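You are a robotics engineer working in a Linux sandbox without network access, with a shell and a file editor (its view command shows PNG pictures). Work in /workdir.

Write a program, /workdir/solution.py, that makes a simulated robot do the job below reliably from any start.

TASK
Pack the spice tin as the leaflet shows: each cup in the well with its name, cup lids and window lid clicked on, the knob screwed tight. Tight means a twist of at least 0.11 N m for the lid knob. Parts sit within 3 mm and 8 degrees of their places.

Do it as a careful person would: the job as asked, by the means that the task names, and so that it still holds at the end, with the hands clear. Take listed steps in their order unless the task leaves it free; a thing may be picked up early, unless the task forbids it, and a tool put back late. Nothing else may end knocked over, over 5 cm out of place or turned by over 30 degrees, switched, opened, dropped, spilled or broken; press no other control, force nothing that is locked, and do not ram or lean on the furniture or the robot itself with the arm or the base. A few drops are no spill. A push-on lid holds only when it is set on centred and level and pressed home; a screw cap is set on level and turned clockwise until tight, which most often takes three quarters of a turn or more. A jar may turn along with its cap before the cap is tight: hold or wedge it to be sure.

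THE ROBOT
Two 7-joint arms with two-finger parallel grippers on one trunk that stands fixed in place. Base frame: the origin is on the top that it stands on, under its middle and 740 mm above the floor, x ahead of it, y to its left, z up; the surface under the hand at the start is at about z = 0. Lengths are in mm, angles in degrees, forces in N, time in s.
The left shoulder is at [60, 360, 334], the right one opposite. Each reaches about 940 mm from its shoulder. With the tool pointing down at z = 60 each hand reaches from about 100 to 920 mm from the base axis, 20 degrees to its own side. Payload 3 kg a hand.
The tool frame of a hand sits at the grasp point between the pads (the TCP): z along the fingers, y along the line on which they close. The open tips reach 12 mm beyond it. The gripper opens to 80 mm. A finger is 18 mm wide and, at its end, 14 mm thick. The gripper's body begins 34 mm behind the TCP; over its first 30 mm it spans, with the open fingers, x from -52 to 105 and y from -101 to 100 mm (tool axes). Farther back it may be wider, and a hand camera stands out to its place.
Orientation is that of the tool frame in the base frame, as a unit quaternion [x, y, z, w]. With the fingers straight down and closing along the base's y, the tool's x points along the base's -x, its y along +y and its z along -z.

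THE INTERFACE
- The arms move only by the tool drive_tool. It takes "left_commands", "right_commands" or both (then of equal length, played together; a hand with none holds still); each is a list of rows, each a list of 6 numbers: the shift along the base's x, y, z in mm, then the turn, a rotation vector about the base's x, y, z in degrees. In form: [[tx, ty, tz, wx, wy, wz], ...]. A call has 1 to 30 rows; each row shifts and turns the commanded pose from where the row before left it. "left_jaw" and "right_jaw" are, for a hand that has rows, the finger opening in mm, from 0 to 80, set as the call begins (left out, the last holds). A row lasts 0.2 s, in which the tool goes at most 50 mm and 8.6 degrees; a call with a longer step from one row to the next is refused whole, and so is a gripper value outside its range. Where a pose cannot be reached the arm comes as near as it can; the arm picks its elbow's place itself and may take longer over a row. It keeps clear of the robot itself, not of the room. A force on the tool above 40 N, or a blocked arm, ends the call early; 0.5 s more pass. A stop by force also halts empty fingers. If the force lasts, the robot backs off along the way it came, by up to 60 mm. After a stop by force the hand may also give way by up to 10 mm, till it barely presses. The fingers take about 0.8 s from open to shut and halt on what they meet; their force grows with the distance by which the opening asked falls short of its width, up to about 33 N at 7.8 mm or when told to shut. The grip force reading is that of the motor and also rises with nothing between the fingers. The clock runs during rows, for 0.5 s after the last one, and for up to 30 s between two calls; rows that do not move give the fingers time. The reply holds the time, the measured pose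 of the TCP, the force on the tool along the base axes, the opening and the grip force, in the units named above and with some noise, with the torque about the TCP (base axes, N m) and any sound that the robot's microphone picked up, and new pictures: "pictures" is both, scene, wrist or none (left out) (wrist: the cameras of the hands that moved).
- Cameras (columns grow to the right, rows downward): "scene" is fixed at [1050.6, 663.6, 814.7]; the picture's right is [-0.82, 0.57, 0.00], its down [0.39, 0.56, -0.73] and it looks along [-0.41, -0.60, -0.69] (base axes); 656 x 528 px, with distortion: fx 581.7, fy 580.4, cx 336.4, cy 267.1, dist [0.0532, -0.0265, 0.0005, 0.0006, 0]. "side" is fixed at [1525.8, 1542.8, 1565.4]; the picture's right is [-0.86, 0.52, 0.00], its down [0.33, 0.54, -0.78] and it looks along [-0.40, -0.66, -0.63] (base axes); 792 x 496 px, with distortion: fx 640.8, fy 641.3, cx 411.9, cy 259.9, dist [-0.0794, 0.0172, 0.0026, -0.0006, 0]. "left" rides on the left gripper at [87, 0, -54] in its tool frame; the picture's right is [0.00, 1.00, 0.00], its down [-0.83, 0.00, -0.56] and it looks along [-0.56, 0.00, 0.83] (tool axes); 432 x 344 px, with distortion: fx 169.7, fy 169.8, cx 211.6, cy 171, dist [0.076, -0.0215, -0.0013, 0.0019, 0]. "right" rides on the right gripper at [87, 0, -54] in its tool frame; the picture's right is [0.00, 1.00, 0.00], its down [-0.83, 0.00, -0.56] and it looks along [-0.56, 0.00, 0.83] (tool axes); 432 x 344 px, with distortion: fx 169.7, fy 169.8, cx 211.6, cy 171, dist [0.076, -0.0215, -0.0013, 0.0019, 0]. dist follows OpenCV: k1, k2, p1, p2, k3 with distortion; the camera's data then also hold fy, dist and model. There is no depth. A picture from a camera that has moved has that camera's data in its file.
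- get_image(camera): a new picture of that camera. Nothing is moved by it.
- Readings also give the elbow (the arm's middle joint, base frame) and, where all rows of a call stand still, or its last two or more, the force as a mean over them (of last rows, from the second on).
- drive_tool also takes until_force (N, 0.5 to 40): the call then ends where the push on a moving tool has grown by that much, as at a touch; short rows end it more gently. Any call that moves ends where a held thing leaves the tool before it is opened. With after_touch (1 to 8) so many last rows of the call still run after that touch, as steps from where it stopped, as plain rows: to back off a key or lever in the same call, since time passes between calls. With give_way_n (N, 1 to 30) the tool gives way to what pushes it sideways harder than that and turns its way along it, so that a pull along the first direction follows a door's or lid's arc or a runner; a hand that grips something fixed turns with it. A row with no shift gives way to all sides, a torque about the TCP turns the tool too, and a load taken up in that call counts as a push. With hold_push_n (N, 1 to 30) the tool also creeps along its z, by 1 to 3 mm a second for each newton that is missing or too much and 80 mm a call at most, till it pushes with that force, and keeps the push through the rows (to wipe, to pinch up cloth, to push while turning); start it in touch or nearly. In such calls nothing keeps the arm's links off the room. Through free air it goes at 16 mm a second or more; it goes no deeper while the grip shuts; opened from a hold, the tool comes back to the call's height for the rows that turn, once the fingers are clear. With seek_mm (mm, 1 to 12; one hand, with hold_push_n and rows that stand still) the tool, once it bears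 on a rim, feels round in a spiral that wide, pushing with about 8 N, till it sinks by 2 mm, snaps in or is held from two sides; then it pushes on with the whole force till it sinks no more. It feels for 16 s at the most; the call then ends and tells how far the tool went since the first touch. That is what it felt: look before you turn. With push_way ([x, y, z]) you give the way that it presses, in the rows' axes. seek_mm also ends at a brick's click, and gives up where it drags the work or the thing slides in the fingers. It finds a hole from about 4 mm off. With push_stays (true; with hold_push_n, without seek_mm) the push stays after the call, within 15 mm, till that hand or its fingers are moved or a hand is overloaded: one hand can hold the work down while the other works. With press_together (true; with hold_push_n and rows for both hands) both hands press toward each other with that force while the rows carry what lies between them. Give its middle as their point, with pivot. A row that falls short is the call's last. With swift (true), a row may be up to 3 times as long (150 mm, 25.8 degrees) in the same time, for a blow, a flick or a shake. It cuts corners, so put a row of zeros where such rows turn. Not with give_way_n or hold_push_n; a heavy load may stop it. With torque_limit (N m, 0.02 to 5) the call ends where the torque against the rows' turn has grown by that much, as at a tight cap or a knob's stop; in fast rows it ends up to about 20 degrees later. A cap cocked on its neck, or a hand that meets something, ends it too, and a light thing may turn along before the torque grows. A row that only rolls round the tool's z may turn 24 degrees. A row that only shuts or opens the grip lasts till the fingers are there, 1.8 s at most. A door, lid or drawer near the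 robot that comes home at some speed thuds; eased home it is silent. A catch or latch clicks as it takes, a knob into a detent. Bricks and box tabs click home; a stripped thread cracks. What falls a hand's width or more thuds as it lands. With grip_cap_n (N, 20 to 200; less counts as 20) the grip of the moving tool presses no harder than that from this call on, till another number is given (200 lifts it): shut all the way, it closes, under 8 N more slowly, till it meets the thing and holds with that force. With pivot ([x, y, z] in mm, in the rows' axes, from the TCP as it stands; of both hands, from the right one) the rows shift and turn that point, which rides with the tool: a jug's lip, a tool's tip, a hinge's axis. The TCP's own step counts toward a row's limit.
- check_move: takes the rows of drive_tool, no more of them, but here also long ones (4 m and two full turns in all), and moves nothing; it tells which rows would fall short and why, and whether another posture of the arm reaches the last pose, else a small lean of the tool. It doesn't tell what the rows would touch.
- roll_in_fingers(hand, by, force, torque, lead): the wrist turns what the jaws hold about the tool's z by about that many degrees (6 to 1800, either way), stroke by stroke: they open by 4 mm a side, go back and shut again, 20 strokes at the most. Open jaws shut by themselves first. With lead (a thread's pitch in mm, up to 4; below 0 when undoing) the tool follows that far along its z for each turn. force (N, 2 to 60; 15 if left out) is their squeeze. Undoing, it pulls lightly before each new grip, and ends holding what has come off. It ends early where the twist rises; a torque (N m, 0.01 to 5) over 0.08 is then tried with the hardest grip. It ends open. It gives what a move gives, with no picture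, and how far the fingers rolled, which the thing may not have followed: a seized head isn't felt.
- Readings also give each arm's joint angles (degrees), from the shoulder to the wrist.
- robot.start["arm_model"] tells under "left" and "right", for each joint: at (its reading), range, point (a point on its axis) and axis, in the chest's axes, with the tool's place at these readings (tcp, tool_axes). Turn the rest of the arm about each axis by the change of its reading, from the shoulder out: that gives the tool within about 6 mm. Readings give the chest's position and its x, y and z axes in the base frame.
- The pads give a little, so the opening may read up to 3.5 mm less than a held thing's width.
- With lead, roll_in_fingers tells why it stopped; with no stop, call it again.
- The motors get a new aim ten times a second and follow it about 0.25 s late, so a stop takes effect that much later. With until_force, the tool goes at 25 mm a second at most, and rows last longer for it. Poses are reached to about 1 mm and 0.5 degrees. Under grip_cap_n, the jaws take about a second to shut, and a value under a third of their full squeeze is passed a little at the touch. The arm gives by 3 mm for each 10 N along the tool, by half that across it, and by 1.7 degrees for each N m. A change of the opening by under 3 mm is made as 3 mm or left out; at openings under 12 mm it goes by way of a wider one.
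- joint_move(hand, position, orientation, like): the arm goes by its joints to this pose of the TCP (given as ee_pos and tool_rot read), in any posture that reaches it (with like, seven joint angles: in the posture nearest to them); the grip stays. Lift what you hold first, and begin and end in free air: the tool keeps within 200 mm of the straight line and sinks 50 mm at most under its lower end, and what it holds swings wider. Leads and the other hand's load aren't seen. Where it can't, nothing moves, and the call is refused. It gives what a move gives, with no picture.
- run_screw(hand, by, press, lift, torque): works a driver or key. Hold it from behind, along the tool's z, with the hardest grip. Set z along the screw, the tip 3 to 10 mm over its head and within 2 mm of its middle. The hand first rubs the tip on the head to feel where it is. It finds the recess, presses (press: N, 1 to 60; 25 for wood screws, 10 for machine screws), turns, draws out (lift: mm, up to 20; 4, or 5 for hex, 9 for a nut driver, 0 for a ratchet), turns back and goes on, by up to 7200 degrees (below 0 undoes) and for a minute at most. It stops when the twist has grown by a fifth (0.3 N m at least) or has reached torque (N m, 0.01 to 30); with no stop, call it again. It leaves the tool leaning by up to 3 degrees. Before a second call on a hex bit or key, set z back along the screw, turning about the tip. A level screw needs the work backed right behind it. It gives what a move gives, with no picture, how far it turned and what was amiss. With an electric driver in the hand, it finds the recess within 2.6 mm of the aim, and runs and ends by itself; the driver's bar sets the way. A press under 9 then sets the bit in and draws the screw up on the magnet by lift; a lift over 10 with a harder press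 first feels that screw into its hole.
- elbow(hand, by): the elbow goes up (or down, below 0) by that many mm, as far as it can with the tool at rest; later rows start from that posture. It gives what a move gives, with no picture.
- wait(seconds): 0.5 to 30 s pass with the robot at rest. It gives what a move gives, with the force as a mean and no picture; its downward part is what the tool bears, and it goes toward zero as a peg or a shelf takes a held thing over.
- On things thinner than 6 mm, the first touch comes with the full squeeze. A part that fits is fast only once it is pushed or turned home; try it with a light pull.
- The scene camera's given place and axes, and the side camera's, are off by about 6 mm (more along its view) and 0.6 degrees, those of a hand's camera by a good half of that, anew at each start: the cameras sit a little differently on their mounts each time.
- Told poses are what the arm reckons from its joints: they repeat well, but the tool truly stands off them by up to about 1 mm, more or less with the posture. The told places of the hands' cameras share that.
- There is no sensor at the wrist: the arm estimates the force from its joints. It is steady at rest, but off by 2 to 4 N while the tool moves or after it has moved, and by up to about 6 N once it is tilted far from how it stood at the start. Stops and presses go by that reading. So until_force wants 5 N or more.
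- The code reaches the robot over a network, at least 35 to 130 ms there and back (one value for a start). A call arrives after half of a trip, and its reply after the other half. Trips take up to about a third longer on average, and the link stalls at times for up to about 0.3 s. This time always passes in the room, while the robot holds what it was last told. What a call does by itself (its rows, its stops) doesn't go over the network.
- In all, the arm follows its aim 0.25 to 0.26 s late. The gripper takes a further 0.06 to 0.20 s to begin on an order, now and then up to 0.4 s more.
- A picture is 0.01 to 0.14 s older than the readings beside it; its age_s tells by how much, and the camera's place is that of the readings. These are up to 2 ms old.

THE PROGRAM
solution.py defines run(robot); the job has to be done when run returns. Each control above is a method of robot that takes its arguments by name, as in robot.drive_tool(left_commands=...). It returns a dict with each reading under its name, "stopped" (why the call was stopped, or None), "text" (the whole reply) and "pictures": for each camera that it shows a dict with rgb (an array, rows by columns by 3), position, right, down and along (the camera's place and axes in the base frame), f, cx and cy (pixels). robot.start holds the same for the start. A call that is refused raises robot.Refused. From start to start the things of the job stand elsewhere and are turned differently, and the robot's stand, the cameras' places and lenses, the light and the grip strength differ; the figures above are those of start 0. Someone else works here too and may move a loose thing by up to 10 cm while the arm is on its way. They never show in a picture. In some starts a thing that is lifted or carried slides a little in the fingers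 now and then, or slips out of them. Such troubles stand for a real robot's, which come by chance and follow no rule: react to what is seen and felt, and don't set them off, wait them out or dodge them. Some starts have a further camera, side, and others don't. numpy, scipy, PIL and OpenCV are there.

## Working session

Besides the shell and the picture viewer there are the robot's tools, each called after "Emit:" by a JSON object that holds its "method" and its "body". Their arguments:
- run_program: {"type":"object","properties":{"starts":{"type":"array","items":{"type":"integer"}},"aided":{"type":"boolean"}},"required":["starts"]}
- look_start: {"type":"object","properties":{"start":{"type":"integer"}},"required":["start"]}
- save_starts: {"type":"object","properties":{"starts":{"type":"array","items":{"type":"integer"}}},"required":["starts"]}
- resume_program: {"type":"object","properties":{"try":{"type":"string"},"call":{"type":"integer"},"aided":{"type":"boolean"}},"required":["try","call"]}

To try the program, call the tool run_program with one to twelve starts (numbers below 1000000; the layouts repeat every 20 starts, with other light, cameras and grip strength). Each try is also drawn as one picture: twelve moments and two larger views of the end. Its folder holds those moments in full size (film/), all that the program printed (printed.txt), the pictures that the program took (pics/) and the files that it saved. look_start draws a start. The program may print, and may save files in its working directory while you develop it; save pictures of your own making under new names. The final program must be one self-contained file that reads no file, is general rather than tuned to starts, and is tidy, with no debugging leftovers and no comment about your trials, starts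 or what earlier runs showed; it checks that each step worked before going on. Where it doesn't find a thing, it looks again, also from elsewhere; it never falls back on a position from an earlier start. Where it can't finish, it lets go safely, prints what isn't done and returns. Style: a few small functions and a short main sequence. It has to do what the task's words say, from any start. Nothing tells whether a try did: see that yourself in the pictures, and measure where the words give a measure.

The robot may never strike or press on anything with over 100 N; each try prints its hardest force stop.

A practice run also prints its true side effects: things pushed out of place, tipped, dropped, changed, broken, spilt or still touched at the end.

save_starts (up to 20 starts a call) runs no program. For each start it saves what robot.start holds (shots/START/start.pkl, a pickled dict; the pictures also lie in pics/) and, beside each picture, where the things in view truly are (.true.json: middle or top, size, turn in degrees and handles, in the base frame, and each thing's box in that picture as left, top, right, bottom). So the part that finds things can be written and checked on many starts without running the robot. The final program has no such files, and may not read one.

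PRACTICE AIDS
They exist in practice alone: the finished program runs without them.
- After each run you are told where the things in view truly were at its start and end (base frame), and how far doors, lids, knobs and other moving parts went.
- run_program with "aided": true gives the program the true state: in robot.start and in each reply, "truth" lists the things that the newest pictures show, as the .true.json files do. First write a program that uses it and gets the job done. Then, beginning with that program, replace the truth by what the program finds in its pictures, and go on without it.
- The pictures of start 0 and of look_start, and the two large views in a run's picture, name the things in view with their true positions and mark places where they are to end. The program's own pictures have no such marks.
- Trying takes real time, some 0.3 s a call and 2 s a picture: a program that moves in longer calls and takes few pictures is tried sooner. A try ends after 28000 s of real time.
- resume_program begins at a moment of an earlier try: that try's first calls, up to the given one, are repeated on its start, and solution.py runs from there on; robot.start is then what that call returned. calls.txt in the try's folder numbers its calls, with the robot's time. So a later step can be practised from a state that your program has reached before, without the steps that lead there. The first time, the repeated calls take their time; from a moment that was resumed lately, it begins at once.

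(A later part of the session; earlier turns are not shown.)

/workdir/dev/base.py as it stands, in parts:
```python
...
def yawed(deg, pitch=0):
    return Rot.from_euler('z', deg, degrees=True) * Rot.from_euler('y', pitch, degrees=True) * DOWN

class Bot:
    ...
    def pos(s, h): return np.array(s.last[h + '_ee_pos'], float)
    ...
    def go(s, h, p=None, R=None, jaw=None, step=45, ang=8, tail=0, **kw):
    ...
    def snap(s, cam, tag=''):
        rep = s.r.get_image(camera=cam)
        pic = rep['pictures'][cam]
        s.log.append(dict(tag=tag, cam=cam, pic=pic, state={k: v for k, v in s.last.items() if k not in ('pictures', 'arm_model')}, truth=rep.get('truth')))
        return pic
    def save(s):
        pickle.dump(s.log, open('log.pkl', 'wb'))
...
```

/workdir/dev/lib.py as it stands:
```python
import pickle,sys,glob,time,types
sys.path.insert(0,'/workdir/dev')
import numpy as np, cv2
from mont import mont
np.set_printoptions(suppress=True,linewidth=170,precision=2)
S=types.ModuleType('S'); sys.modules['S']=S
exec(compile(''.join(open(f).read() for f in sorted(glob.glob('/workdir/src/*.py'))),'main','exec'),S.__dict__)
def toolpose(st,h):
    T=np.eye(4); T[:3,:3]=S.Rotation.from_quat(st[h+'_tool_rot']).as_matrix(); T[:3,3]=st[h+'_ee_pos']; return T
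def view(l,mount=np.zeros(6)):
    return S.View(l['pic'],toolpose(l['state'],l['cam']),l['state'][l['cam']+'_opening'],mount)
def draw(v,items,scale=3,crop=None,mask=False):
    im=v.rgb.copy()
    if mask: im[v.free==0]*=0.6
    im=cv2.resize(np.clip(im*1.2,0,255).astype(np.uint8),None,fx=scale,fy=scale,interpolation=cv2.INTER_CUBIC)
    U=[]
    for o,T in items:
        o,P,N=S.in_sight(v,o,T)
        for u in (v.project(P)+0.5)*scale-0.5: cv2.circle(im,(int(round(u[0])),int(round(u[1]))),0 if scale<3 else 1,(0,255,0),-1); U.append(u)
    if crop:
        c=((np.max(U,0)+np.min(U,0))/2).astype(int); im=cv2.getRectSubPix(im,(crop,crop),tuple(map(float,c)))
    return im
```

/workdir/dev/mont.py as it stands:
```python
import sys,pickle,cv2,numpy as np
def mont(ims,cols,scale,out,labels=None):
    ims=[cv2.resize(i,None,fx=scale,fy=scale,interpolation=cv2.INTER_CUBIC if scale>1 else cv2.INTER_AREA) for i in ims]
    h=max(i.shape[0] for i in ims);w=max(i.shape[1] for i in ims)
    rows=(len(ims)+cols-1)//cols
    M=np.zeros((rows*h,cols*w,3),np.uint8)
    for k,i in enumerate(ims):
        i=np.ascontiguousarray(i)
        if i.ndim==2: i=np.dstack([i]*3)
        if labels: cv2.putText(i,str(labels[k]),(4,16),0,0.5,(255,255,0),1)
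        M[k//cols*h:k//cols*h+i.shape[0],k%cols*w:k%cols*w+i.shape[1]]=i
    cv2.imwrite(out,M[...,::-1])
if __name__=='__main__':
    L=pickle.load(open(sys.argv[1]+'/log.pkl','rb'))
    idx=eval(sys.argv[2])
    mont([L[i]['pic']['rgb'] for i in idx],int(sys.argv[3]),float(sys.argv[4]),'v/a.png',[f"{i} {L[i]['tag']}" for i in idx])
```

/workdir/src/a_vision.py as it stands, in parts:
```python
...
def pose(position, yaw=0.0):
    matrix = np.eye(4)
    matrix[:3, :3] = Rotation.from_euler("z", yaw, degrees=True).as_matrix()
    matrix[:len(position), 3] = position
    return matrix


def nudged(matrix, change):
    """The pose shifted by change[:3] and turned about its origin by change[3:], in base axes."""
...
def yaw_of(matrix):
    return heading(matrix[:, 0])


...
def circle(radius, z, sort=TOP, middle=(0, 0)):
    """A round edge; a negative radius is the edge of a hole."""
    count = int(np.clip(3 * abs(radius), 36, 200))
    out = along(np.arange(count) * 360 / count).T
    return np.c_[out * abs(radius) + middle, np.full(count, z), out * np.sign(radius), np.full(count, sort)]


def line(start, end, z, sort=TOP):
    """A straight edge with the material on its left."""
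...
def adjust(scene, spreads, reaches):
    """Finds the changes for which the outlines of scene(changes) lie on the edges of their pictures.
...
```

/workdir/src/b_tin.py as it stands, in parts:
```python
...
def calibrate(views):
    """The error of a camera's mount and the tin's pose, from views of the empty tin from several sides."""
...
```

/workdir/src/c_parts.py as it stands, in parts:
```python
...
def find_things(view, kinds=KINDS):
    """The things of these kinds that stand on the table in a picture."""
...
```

```bash
cd /workdir; cat > dev/t.py <<'E'
from lib import *
M=pickle.load(open('v/mounts.pkl','rb')); R=pickle.load(open('v/R.pkl','rb'))
ims=[]
for s in (20,24,25):
    L=pickle.load(open(f'runs/013_start{s}/log.pkl','rb'))
    TR={(t['name'],tuple(t['centre'][:2])) for l in L for t in l['truth']}
    for r in R:
        if r[0]==s and r[3].endswith(r[2]) and r[4]<9 and r[1] in(5,6,7,14,15):
            v=view(L[r[1]],M[s,L[r[1]]['cam']])
            c=min(TR,key=lambda t:np.linalg.norm(r[7]-t[1]))[1]
            if s!=25: print(s,r[1],r[3],'rel',(np.array(c)-v.eye[:2]).round(),'err',r[7]-c,round(r[5],2),L[r[1]]['pic']['age_s'])
E
python3 dev/t.py
```

```text
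20 5 cumin cup rel [158. 106.] err [-2.96 -3.02] 0.73 0.119
20 5 salt cup rel [166.  28.] err [-2.35 -3.82] 0.82 0.119
20 5 mint cup rel [194. -72.] err [-1.97  1.78] 0.75 0.119
20 5 mustard cup rel [ 197. -230.] err [-0.48  1.49] 0.55 0.119
20 5 turmeric cup rel [ 205. -151.] err [-2.66  2.38] 0.57 0.119
20 5 cup lid rel [179. 196.] err [ 2.4  -0.27] 0.87 0.119
20 5 inner lid rel [ -29. -138.] err [-0.34 -0.23] 0.97 0.119
20 5 spice scoop rel [115. -18.] err [ 0.09 -0.64] 0.96 0.119
20 5 spice scoop rel [118. 247.] err [3.19 0.74] 0.62 0.119
20 6 salt cup rel [166. 218.] err [-2.58 -3.88] 0.83 0.132
20 6 turmeric cup rel [205.  39.] err [-3.53 -0.5 ] 0.82 0.132
20 6 mint cup rel [194. 118.] err [-3.93 -1.72] 0.82 0.132
20 6 chilli cup rel [ 130. -128.] err [-0.29 -1.28] 0.61 0.132
20 6 mustard cup rel [197. -40.] err [-3.66  0.75] 0.77 0.132
20 6 inner lid rel [-29.  52.] err [-0.19 -1.85] 0.94 0.132
20 6 spice scoop rel [115. 172.] err [0.23 0.53] 0.92 0.132
20 7 chilli cup rel [129.  51.] err [-3.55 -3.81] 0.75 0.13
20 7 turmeric cup rel [204. 218.] err [-3.24 -3.79] 0.87 0.13
20 7 mustard cup rel [196. 139.] err [-3.73 -3.37] 0.8 0.13
20 7 inner lid rel [-30. 231.] err [ 0.38 -3.49] 0.88 0.13
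20 14 cumin cup rel [ 158. -114.] err [ 1.  -3.2] 0.57 0.128
20 14 salt cup rel [ 166. -192.] err [0.52 0.26] 0.59 0.128
20 14 cup lid rel [183.  51.] err [ 1.25 -1.15] 0.96 0.128
20 14 cup lid rel [213. 151.] err [ 1.94 -0.56] 0.9 0.128
20 14 cup lid rel [156. 264.] err [ 0.12 -0.61] 0.73 0.128
20 14 cup lid rel [179. -24.] err [ 2.19 -1.19] 0.64 0.128
20 14 spice scoop rel [118.  27.] err [-0.47 -0.71] 0.92 0.128
20 15 cup lid rel [156.  74.] err [ 0.36 -0.62] 0.99 0.117
20 15 cup lid rel [ 183. -139.] err [ 1.75 -2.4 ] 0.86 0.117
20 15 cup lid rel [213. -39.] err [ 3.45 -2.16] 0.81 0.117
20 15 cup lid rel [ 179. -214.] err [ 1.3  -1.26] 0.59 0.117
20 15 cup lid rel [ 51. 252.] err [-0.72 -2.85] 0.98 0.117
20 15 spice scoop rel [ 118. -163.] err [ 0.55 -0.62] 0.94 0.117
24 5 salt cup rel [175. 108.] err [-2.11 -0.89] 0.8 0.074
24 5 mint cup rel [179. -35.] err [-2.75 -1.59] 0.79 0.074
24 5 mustard cup rel [ 141. -263.] err [-2.99  0.94] 0.78 0.074
24 5 cumin cup rel [ 140. -147.] err [-0.97  0.12] 0.66 0.074
24 5 cup lid rel [194. 208.] err [2.64 0.63] 0.8 0.074
24 5 inner lid rel [ -14. -139.] err [-0.48  2.45] 1.0 0.074
24 5 spice scoop rel [117. -26.] err [-0.72  0.86] 0.93 0.074
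24 5 spice scoop rel [115. 216.] err [1.94 2.59] 0.94 0.074
24 6 cumin cup rel [140.  43.] err [-2.45  0.18] 0.79 0.081
24 6 mustard cup rel [141. -73.] err [-0.83 -0.61] 0.58 0.081
24 6 mint cup rel [179. 155.] err [ 2.7  -2.13] 0.65 0.081
24 6 turmeric cup rel [ 131. -215.] err [-1.12  0.9 ] 0.83 0.081
24 6 rock salt cup rel [  18. -139.] err [-0.2   2.66] 0.63 0.081
24 6 inner lid rel [-14.  51.] err [0.93 1.22] 0.91 0.081
24 6 spice scoop rel [117. 164.] err [0.22 1.66] 0.88 0.081
24 7 turmeric cup rel [131. -35.] err [1.14 0.44] 0.63 0.091
24 7 rock salt cup rel [18. 41.] err [0.68 0.95] 0.91 0.091
24 7 cumin cup rel [140. 223.] err [-0.41 -2.61] 0.83 0.091
24 7 mustard cup rel [141. 107.] err [1.08 0.54] 0.68 0.091
24 7 inner lid rel [-14. 231.] err [2.58 0.25] 0.81 0.091
24 14 salt cup rel [ 176. -115.] err [-2.61  0.07] 0.79 0.096
24 14 cup lid rel [195. -15.] err [ 2.17 -0.23] 0.74 0.096
24 14 cup lid rel [150. 158.] err [1.38 1.02] 0.85 0.096
24 14 spice scoop rel [ 118. -249.] err [-0.82  1.47] 0.94 0.096
24 14 spice scoop rel [116.  -7.] err [0.42 0.5 ] 0.83 0.096
24 15 cup lid rel [ 95. 111.] err [1.49 0.08] 1.0 0.073
24 15 cup lid rel [ 57. 197.] err [ 0.78 -0.29] 1.0 0.073
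24 15 cup lid rel [ 196. -204.] err [1.13 0.04] 0.66 0.073
24 15 cup lid rel [161. 208.] err [2.92 2.12] 0.62 0.073
24 15 cup lid rel [151. -31.] err [2.47 0.04] 0.52 0.073
24 15 spice scoop rel [ 117. -196.] err [0.21 1.3 ] 0.98 0.073
```

```bash
cd /workdir; cat dev/base.py > solution.py; cat >> solution.py <<'E'

def run(robot):
    b = Bot(robot)
    def up(h, y): b.go(h, [480, y, 300], yawed(0))
    up('left', 400); up('right', -300)
    h = 'right'
    b.go(h, [520, -100, 280], yawed(0), tail=3); b.snap(h, 'first')
    TR = b.log[-1]['truth']
    c = np.array([t['centre'][:2] for t in TR if t['name'] == 'spice tin'][0])
    az = np.degrees(np.arctan2(c[1] + 360, c[0] - 60))
    b.go(h, [*c, 200], yawed(0))
    al = lambda yaw: np.array([np.cos(np.radians(yaw)), np.sin(np.radians(yaw))])
    for rel, z in ((-90, 105), (-35, 185), (20, 105), (75, 185), (130, 105), (185, 185)):
        b.go(h, [*(c + 35 * al(az + rel)), z], yawed(az + rel), tail=3); b.snap(h, 'cal')
    b.go(h, [*c, 200], yawed(az + 90)); b.go(h, [*c, 200], yawed(0))
    def around(p, tag, z=(62, 110)):
        p = np.array(p, float); b.go(h, [*b.pos(h)[:2], 150]); b.go(h, [*p, 150], yawed(0))
        for yaw, off, zz in ((-80, 0, z[0]), (0, 0, z[1]), (0, 50, z[0]), (90, 0, z[0]), (150, 0, z[1])):
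            b.go(h, [*b.pos(h)[:2], 125]); b.go(h, [*(p + off * al(yaw)), 125], yawed(yaw)); b.go(h, [*(p + off * al(yaw)), zz], tail=3); b.snap(h, tag)
        b.go(h, [*b.pos(h)[:2], 150]); b.go(h, [*p, 150], yawed(0))
    g = lambda n: [t['centre'][:2] for t in TR if t['name'] == n]
    around(g('mint cup')[0], 'cup', (70, 110))
    around(g('inner lid')[0], 'inner', (80, 125))
    around(g('spice scoop')[0], 'scoop', (62, 110))
    around([c[0] + 10, c[1] + 250], 'window', (90, 130))
    around(min(g('cup lid'), key=lambda p: p[1]), 'lid', (62, 110))
    around(KN, 'knob', (55, 100))
    b.save()
KN = (545, -568)
E
```

```text
(no output)
```

Emit:
{"method": "run_program", "body": {"starts": [22], "aided": true}}

```text
start 22: the program ran to its end; ended at 218 s after 163 calls; force stops 0; side effects: none; picture: runs/014_start22/film.png
truly, at the start (base frame, mm): spice tin middle [504.0, -92.0, 41.0], turned 86.0 degrees; turmeric cup middle [722.0, -387.0, 18.0], turned -114.0 degrees; chilli cup middle [702.0, -559.0, 18.0], turned 45.0 degrees; mint cup middle [715.0, -278.0, 18.0], turned 88.0 degrees; cumin cup middle [667.0, -68.0, 18.0], turned 82.0 degrees; salt cup middle [711.0, -185.0, 18.0], turned -141.0 degrees; mustard cup middle [505.0, -541.0, 18.0], turned 84.0 degrees; rock salt cup middle [298.0, -459.0, 18.0], turned 65.0 degrees; inner lid middle [517.0, -336.0, 10.0], turned 91.0 degrees; spice scoop middle [644.0, -217.0, 7.0], turned 90.0 degrees; spice scoop middle [649.0, 48.0, 7.0], turned 93.0 degrees; cup lid middle [720.0, 55.0, 10.0], turned 150.0 degrees; cup lid middle [677.0, 301.0, 10.0], turned 140.0 degrees; cup lid middle [696.0, 141.0, 10.0], turned 95.0 degrees; cup lid middle [621.0, 408.0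, 10.0], turned -9.0 degrees; cup lid middle [726.0, 419.0, 10.0], turned 149.0 degrees
truly, at the end (base frame, mm): spice tin middle [504.0, -92.0, 41.0], turned 86.0 degrees; turmeric cup middle [722.0, -387.0, 18.0], turned -114.0 degrees; chilli cup middle [702.0, -559.0, 18.0], turned 45.0 degrees; mint cup middle [715.0, -278.0, 18.0], turned 88.0 degrees; cumin cup middle [667.0, -68.0, 18.0], turned 82.0 degrees; salt cup middle [711.0, -185.0, 18.0], turned -141.0 degrees; mustard cup middle [505.0, -541.0, 18.0], turned 84.0 degrees; rock salt cup middle [298.0, -459.0, 18.0], turned 65.0 degrees; inner lid middle [517.0, -336.0, 10.0], turned 91.0 degrees; spice scoop middle [644.0, -217.0, 7.0], turned 90.0 degrees; spice scoop middle [649.0, 48.0, 7.0], turned 93.0 degrees; cup lid middle [720.0, 55.0, 10.0], turned 150.0 degrees; cup lid middle [677.0, 301.0, 10.0], turned 140.0 degrees; cup lid middle [696.0, 141.0, 10.0], turned 95.0 degrees; cup lid middle [621.0, 408.0, 10.0], turned -9.0 degrees; cup lid middle [726.0, 419.0, 10.0], turned 149.0 degrees
```

```bash
cd /workdir; cat > dev/t.py <<'E'
from lib import *
L=pickle.load(open('runs/014_start22/log.pkl','rb'))
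m,T,q=S.calibrate([view(l) for l in L if l['tag']=='cal']); print(m,T[:2,3],q)
pickle.dump(m,open('v/m22.pkl','wb'))
ims=[];lab=[]
for tag,k in (('cup',S.CUP),('lid',S.CUP_LID),('knob',S.KNOB),('scoop',S.SCOOP),('inner',S.INNER_LID),('window',S.WINDOW_LID)):
    out=[]
    for j,l in enumerate([l for l in L if l['tag']==tag]):
        v=view(l,m); th=S.find_things(v,[k]); 
        if not th: out.append(None); continue
        t=min(th,key=lambda t:np.linalg.norm(t.pose[:2,3]-v.tool[:2,3])-100*t.score); out.append((t.pose[:2,3],round(float(t.score),2),round(S.yaw_of(t.pose))))
        if j in (0,2,4) and k.radius<50: ims.append(draw(v,[(k.outline,t.pose)],3,380))
    print(tag,out)
mont(ims,4,1,'v/a.png')
E
python3 dev/t.py
```

```text
[ 0.41 -4.06 -0.37 -0.13  0.22  0.29] [503.57 -92.3 ] 0.9151929260450161
cup [(array([ 714.78, -276.94]), 0.84, 0), (array([ 714.46, -279.12]), 0.67, 0), (array([ 714.44, -278.97]), 0.6, 0), (array([ 715.72, -279.66]), 0.63, 0), (array([ 716.51, -278.4 ]), 0.73, 0)]
lid [(array([719.54,  55.64]), 0.86, 0), (array([719.89,  54.62]), 0.8, 0), (array([719.58,  54.69]), 0.87, 0), (array([720.48,  54.01]), 1.0, 0), (array([720.85,  54.82]), 0.98, 0)]
knob [(array([ 506.46, -549.71]), 0.58, 0), (array([ 606.46, -562.86]), 1.0, 0), (array([ 606.2 , -563.07]), 1.0, 0), (array([ 580.58, -591.78]), 0.48, 0), (array([ 500.49, -538.88]), 0.79, 0)]
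scoop [(array([ 643.19, -216.14]), 0.66, 90), (array([ 642.5 , -216.84]), 0.98, 88), (array([ 643.05, -216.59]), 0.79, 88), (array([ 644.44, -214.11]), 0.66, 89), (array([ 644.63, -215.69]), 0.94, 91)]
inner [(array([ 516.77, -336.67]), 0.73, 90), (array([ 517.  , -336.61]), 0.74, 90), (array([ 516.82, -336.23]), 0.74, 90), (array([ 517.27, -336.22]), 0.69, 90), (array([ 517.51, -336.76]), 0.67, 90)]
window [(array([499.66, 171.84]), 0.18, 0), (array([499.4 , 170.55]), 0.32, 0), (array([502.26, 171.29]), 0.68, 0), (array([500.94, 169.89]), 0.46, 0), (array([500.61, 170.69]), 0.49, 0)]
```

View /workdir/v/a.png

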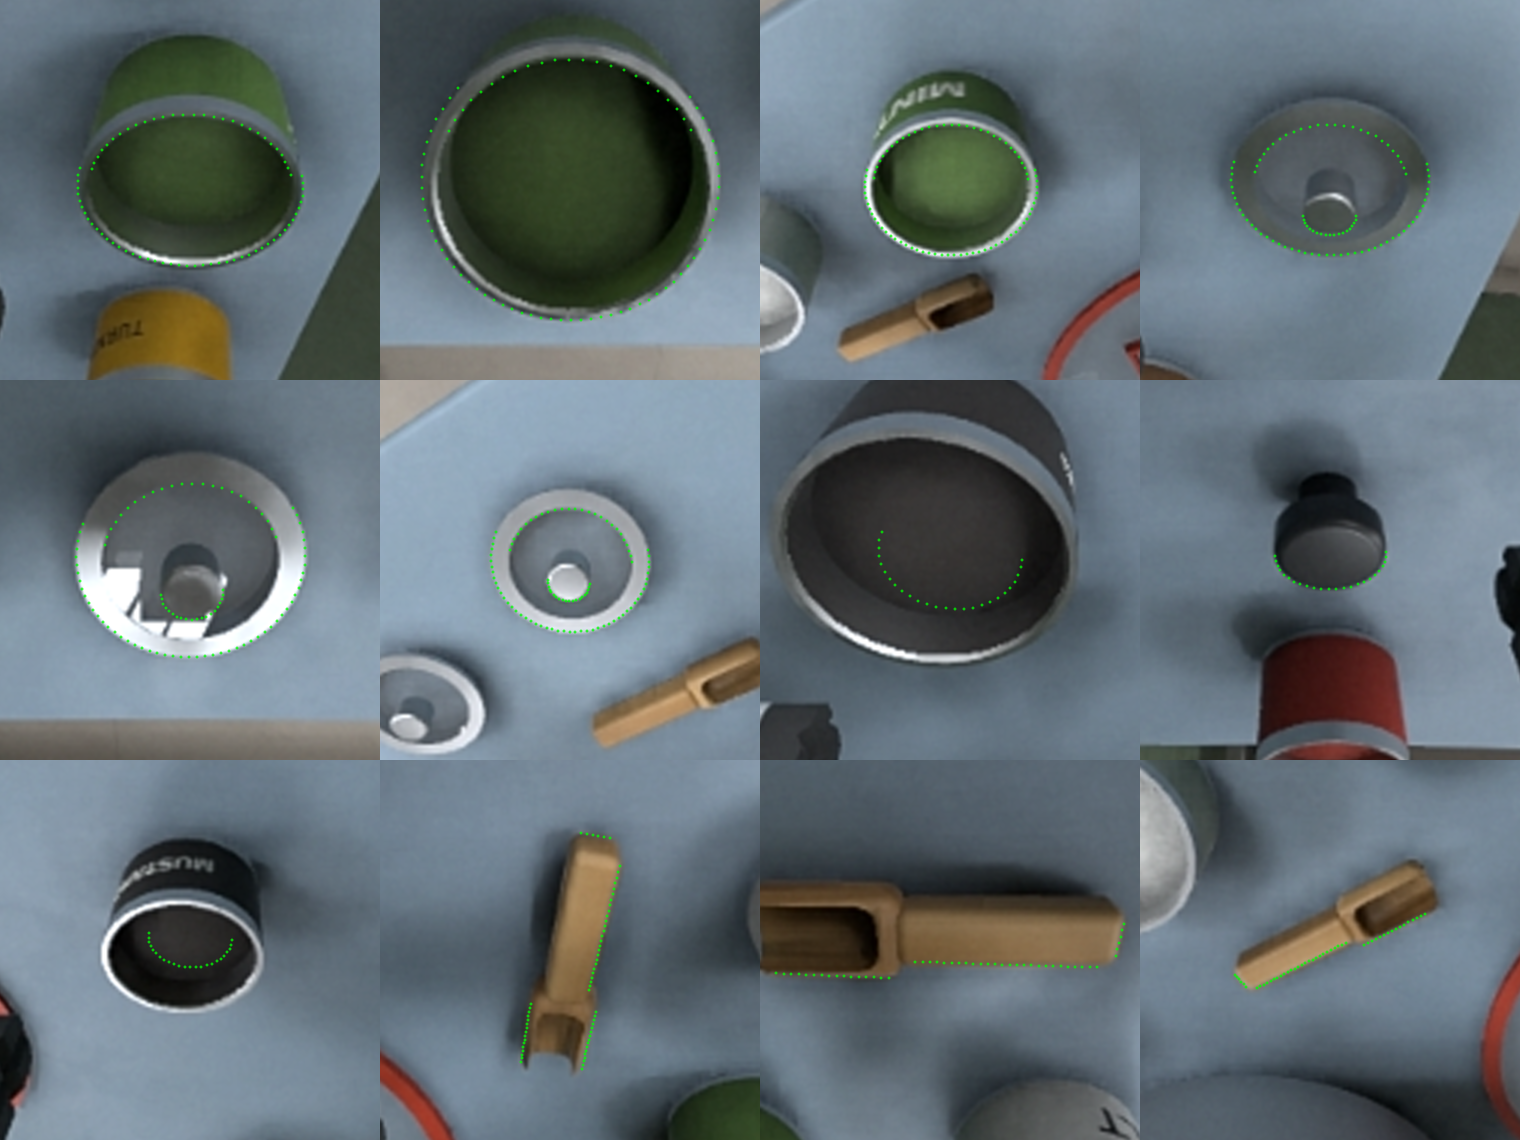

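```bash
cd /workdir; cat > dev/t.py <<'E'
from lib import *
L=pickle.load(open('runs/014_start22/log.pkl','rb')); m=pickle.load(open('v/m22.pkl','rb'))
L5=pickle.load(open('runs/005_start0/log.pkl','rb')); L2=pickle.load(open('runs/002_start0/log.pkl','rb')); L3=pickle.load(open('runs/003_start0/log.pkl','rb'))
m0,T,q=S.calibrate([view(l) for l in L2[1:6]+[l for l in L3 if l['tag']=='cal']]); print(m0); pickle.dump(m0,open('v/m0.pkl','wb'))
def ring(name,V,c,r,z,sort,reach=(1.5,1,0.7,0.5,0.5),fix=False):
    o=S.circle(r,z,sort)
    def sc(x):
        T=S.pose([c[0]+x[0],c[1]+x[1],x[2]]); T[:3,:2]*=1+x[3]/abs(r); return [(v,o,T) for v in V]
    x,q=S.adjust(sc,[0.01 if fix else 3,0.01 if fix else 3,4,3],reach)
    print(name,np.array(c)+x[:2],'z',round(z+x[2],2),'r',round(abs(r)+x[3],2),'q',round(q,2))
g=lambda tag:[view(l,m) for l in L if l['tag']==tag]
for nm,V,c in (('mint',g('cup'),(715.3,-278.4)),('mustard',[g('knob')[i] for i in (0,3,4)],(505,-541))):
    ring(nm+' inner',V,c,-23.5,36,S.MARK); ring(nm+' inner near',V,c,-23.5,36,S.TOP); ring(nm+' outer',V,c,25.5,35.5,S.TOP,fix=True); ring(nm+' band',V,c,26,31,S.FOOT,fix=True); ring(nm+' foot',V,c,24,0,S.FOOT,fix=True)
for V,c in ((g('lid'),(720.2,54.7)),([view(l,m0) for l in L5[10:13]+L2[12:14]],(712,71))):
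    ring('lid inner',V,c,-20.2,9.4,S.MARK); ring('lid outer',V,c,26,9,S.TOP);ring('lid foot',V,c,26,6,S.FOOT,fix=True); ring('lid knob',V,c,6.5,20,S.MARK,(0.7,0.5,0.5))
for V,c in ((g('knob'),(606.3,-563)),([view(l,m0) for l in L5[:6]+[L2[14]]],(664.2,-613.8))):
    ring('knob top',V,c,14.7,21.4,S.TOP); ring('knob under',V,c,14.7,13,S.FOOT,fix=True); ring('knob foot',V,c,8,0,S.FOOT,fix=True)
for V,c in ((g('inner'),(517.1,-336.5)),([view(l,m0) for l in L5[14:17]+L2[9:11]],(498.7,-338))):
    ring('inner outer',V,c,103,4,S.TOP); ring('inner inner',V,c,-95,4,S.MARK);ring('inner inner',V,c,-97,4,S.MARK); ring('inner knob',V,c,8.5,19,S.MARK,(0.7,0.5,0.5))
for V,c in ((g('window'),(500.5,170.5)),([view(l,m0) for l in L5[6:9]],(514.6,165.1))):
    ring('win outer',V,c,107.5,13,S.TOP,(3,2,1,0.7,0.5)); ring('win inner',V,c,-84.6,14.6,S.MARK,(3,2,1,0.7,0.5)); ring('boss',V,c,10,27,S.MARK,(1,0.7,0.5,0.5))
ring('tin',g('cal'),(503.6,-92.3),107,82,S.TOP,(0.7,0.5,0.5)); ring('tin in',g('cal'),(503.6,-92.3),-105,82,S.MARK,(0.7,0.5,0.5))
V=g('window'); W=g('inner'); C=g('cal')
mont([np.clip(v.rgb*1.15,0,255).astype(np.uint8) for v in (V[0],V[2],V[4],W[0],W[2],C[1])],3,1.2,'v/a.png')
E
python3 dev/t.py
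```

```text
[ 2.28 -2.57  3.55 -0.1   0.19 -0.23]
mint inner [ 715.49 -278.1 ] z 34.82 r 24.05 q 0.75
mint inner near [ 715.39 -278.33] z 35.82 r 24.56 q 0.84
mint outer [ 715.3 -278.4] z 34.04 r 25.73 q 0.6
mint band [ 715.3 -278.4] z 29.91 r 25.79 q 0.64
mint foot [ 715.3 -278.4] z 4.49 r 26.5 q 0.85
mustard inner [ 504.54 -539.93] z 35.19 r 23.97 q 0.77
mustard inner near [ 505.13 -540.29] z 35.47 r 23.77 q 0.79
mustard outer [ 505. -541.] z 35.03 r 24.98 q 0.64
mustard band [ 505. -541.] z 30.62 r 25.93 q 0.68
mustard foot [ 505. -541.] z 4.51 r 26.32 q 0.74
lid inner [720.29  54.86] z 8.23 r 20.45 q 0.85
lid outer [720.23  54.73] z 8.13 r 26.35 q 0.97
lid foot [720.2  54.7] z 8.34 r 26.36 q 0.88
lid knob [720.73  55.32] z 18.63 r 6.5 q 0.74
lid inner [711.31  71.32] z 9.6 r 20.12 q 0.87
lid outer [711.45  71.35] z 9.77 r 26.07 q 0.96
lid foot [712.  71.] z 8.74 r 26.31 q 0.84
lid knob [712.13  71.7 ] z 19.34 r 6.28 q 0.76
knob top [ 606.1  -563.13] z 21.56 r 14.59 q 0.99
knob under [ 606.3 -563. ] z 13.11 r 14.51 q 0.85
knob foot [ 606.3 -563. ] z -0.19 r 8.67 q 0.85
knob top [ 664.1  -613.92] z 21.91 r 14.6 q 0.99
knob under [ 664.2 -613.8] z 14.4 r 14.69 q 0.86
knob foot [ 664.2 -613.8] z 0.55 r 8.41 q 0.78
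inner outer [ 516.98 -336.37] z 4.16 r 102.81 q 0.99
inner inner [ 517.04 -336.23] z 4.26 r 95.81 q 0.86
inner inner [ 517.04 -336.23] z 4.26 r 95.81 q 0.86
inner knob [ 517.31 -335.85] z 17.89 r 7.94 q 0.78
inner outer [ 499.49 -337.43] z 4.28 r 102.73 q 1.0
inner inner [ 496.   -337.27] z 8.54 r 92.0 q 0.89
inner inner [ 499.68 -337.36] z 4.08 r 96.01 q 0.89
inner knob [ 499.64 -338.21] z 18.12 r 8.61 q 0.66
win outer [500.18 170.6 ] z 14.36 r 107.95 q 0.95
win inner [500.12 170.64] z 14.2 r 84.89 q 0.96
boss [500.47 170.64] z 25.3 r 9.42 q 0.72
win outer [514.7  165.11] z 15.11 r 107.55 q 0.96
win inner [514.36 164.85] z 15.11 r 84.44 q 0.88
boss [514.62 164.82] z 26.26 r 9.3 q 0.78
tin [503.99 -91.55] z 82.39 r 105.71 q 0.77
tin in [503.01 -92.5 ] z 82.28 r 104.65 q 0.78
```

View /workdir/v/a.png

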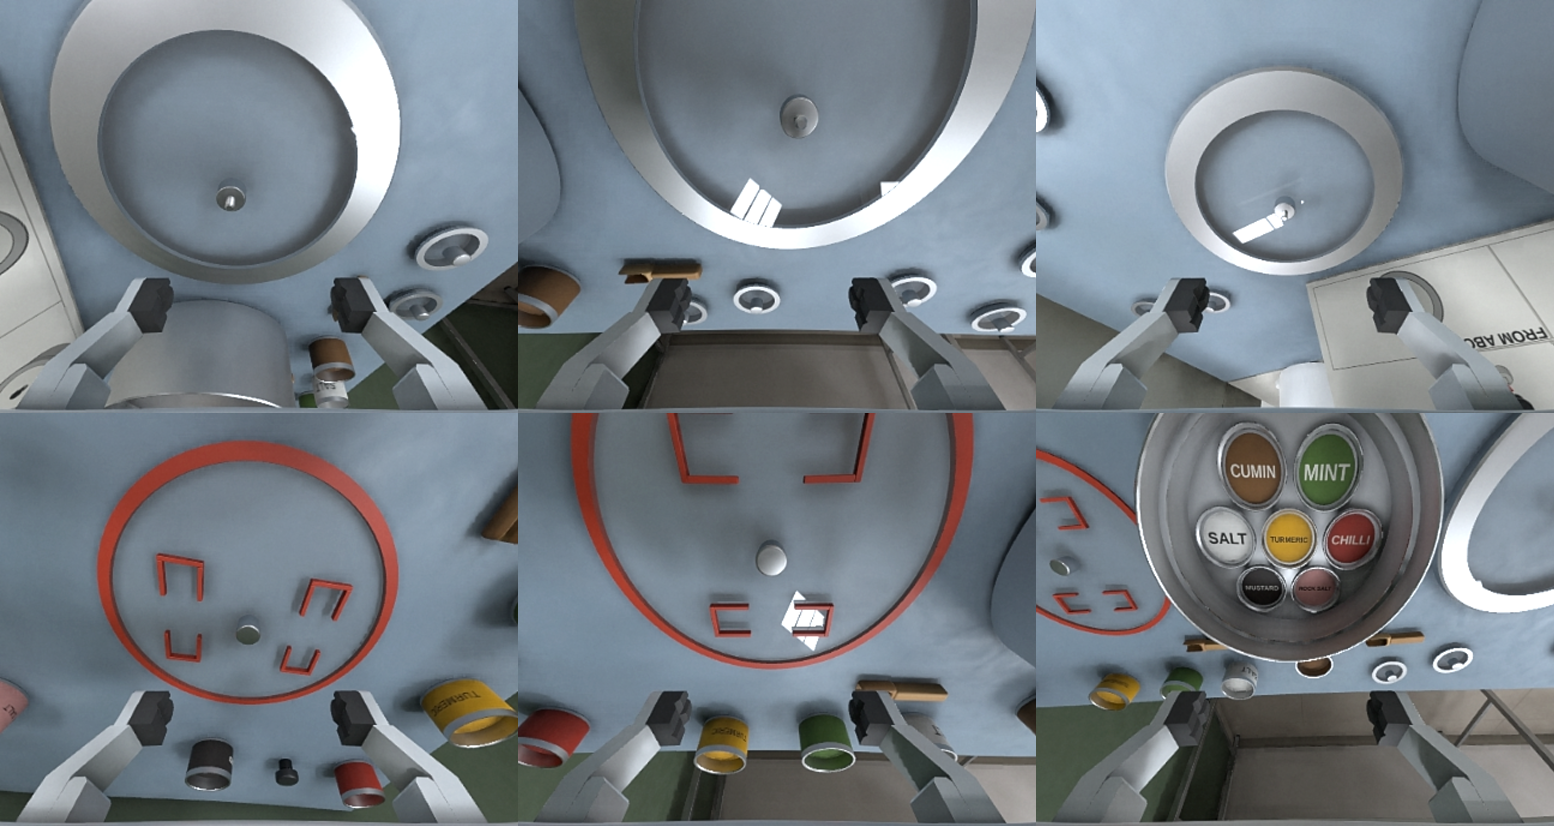

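```bash
cd /workdir; cat > dev/t.py <<'E'
from lib import *
L=pickle.load(open('runs/014_start22/log.pkl','rb')); m=pickle.load(open('v/m22.pkl','rb')); m0=pickle.load(open('v/m0.pkl','rb'))
L5=pickle.load(open('runs/005_start0/log.pkl','rb')); L12=pickle.load(open('runs/012_start0/log.pkl','rb'))
g=lambda tag:[view(l,m) for l in L if l['tag']==tag]
def joint(groups,lines,sym,reach=(1.2,1,0.7,0.5,0.5)):
    n=len(groups)
    O=[S.line(*l[1:]) for l in lines]
    def sc(x):
        out=[]
        for k,(V,T) in enumerate(groups):
            T=S.nudged(T,[x[3*k],x[3*k+1],0,0,0,x[3*k+2]])
            for j,o in enumerate(O):
                for A in sym:
                    oo=o.copy(); oo[:,:2]=oo[:,:2]*A[:2]+A[2:]; oo[:,3:5]*=A[:2]
                    d=np.r_[oo[0,3:5]*x[3*n+2*j],x[3*n+2*j+1]]
                    out+=[(v,oo,T@S.pose(d)) for v in V]
        return out
    x,q=S.adjust(sc,[0.4,0.4,1]*n+[1.5,2]*len(O),reach)
    print(x[:3*n],q)
    for j,l in enumerate(lines): print(l,'off',round(x[3*n+2*j],2),'z',round(l[3]+x[3*n+2*j+1],2))
    return sc(x)
T,F=S.TOP,S.FOOT
G=[(g('scoop'),S.pose([644,-217],90)),([view(l,m0) for l in L12[8:12]],S.pose([644,-217],90))]
sc=joint(G,[('end',(37.5,0),(37.5,4),11,T),('endf',(37.5,0),(37.5,4),1.5,F),('handle',(34,5.7),(-3,5.7),11.5,T),('handlef',(34,5.7),(-3,5.7),1.5,F),('bowl',(-10,9),(-33,9),12.5,T),('bowlf',(-12,8),(-30,8),3,F),('cav',(-33,6.8),(-16,6.8),13,T),('back',(-11.3,4),(-11.3,0),13,T)],[np.array([1,1,0,0]),np.array([1,-1,0,0])])
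ims=[]
for v in G[0][0][:5]+G[1][0][:3]: ims.append(draw(v,[(o,P) for w,o,P in sc if w is v],3,380))
mont(ims,4,1,'v/a.png')
G=[(g('inner'),S.pose([517,-336.3],90.3)),([view(l,m0) for l in L12[:8]],S.pose([499.3,-337.6],90))]
joint(G,[('end',(42.1,0),(42.1,12),10.5,T),('endin',(39.1,9),(39.1,0),10.5,T),('outer',(41,61.3),(16,61.3),10.5,T),('outerin',(16,58.3),(38,58.3),10.5,T),('inner',(16,34.7),(41,34.7),10.5,T),('innerin',(38,37.7),(16,37.7),10.5,T)][2:],[np.array([a,b,0,0]) for a in(1,-1) for b in (1,-1)])
joint(G,[('end',(42.1,0),(42.1,12),10.5,T),('endin',(39.1,9),(39.1,0),10.5,T)],[np.array([a,b,0,c]) for a in(1,-1) for b in (1,-1) for c in (48,-48)])
E
python3 dev/t.py
```

```text
[-0.23 -0.08  0.07  0.2   0.07  0.33] 0.8674948240165632
('end', (37.5, 0), (37.5, 4), 11, -1) off -0.29 z 12.44
('endf', (37.5, 0), (37.5, 4), 1.5, 1) off 0.14 z 1.17
('handle', (34, 5.7), (-3, 5.7), 11.5, -1) off -0.04 z 10.6
('handlef', (34, 5.7), (-3, 5.7), 1.5, 1) off 0.25 z 1.96
('bowl', (-10, 9), (-33, 9), 12.5, -1) off -0.1 z 9.3
('bowlf', (-12, 8), (-30, 8), 3, 1) off 0.97 z 2.42
('cav', (-33, 6.8), (-16, 6.8), 13, -1) off -0.09 z 12.8
('back', (-11.3, 4), (-11.3, 0), 13, -1) off -0.01 z 12.18
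[-0.29 -0.    0.14  0.04  0.   -0.14] 0.7953821656050956
('outer', (41, 61.3), (16, 61.3), 10.5, -1) off 0.11 z 8.73
('outerin', (16, 58.3), (38, 58.3), 10.5, -1) off -0.59 z 11.11
('inner', (16, 34.7), (41, 34.7), 10.5, -1) off 0.18 z 8.68
('innerin', (38, 37.7), (16, 37.7), 10.5, -1) off -0.31 z 8.79
[ 0.   -0.21  0.06 -0.   -0.08 -0.3 ] 0.8294930875576036
('end', (42.1, 0), (42.1, 12), 10.5, -1) off 0.73 z 8.93
('endin', (39.1, 9), (39.1, 0), 10.5, -1) off -1.48 z 10.05
```

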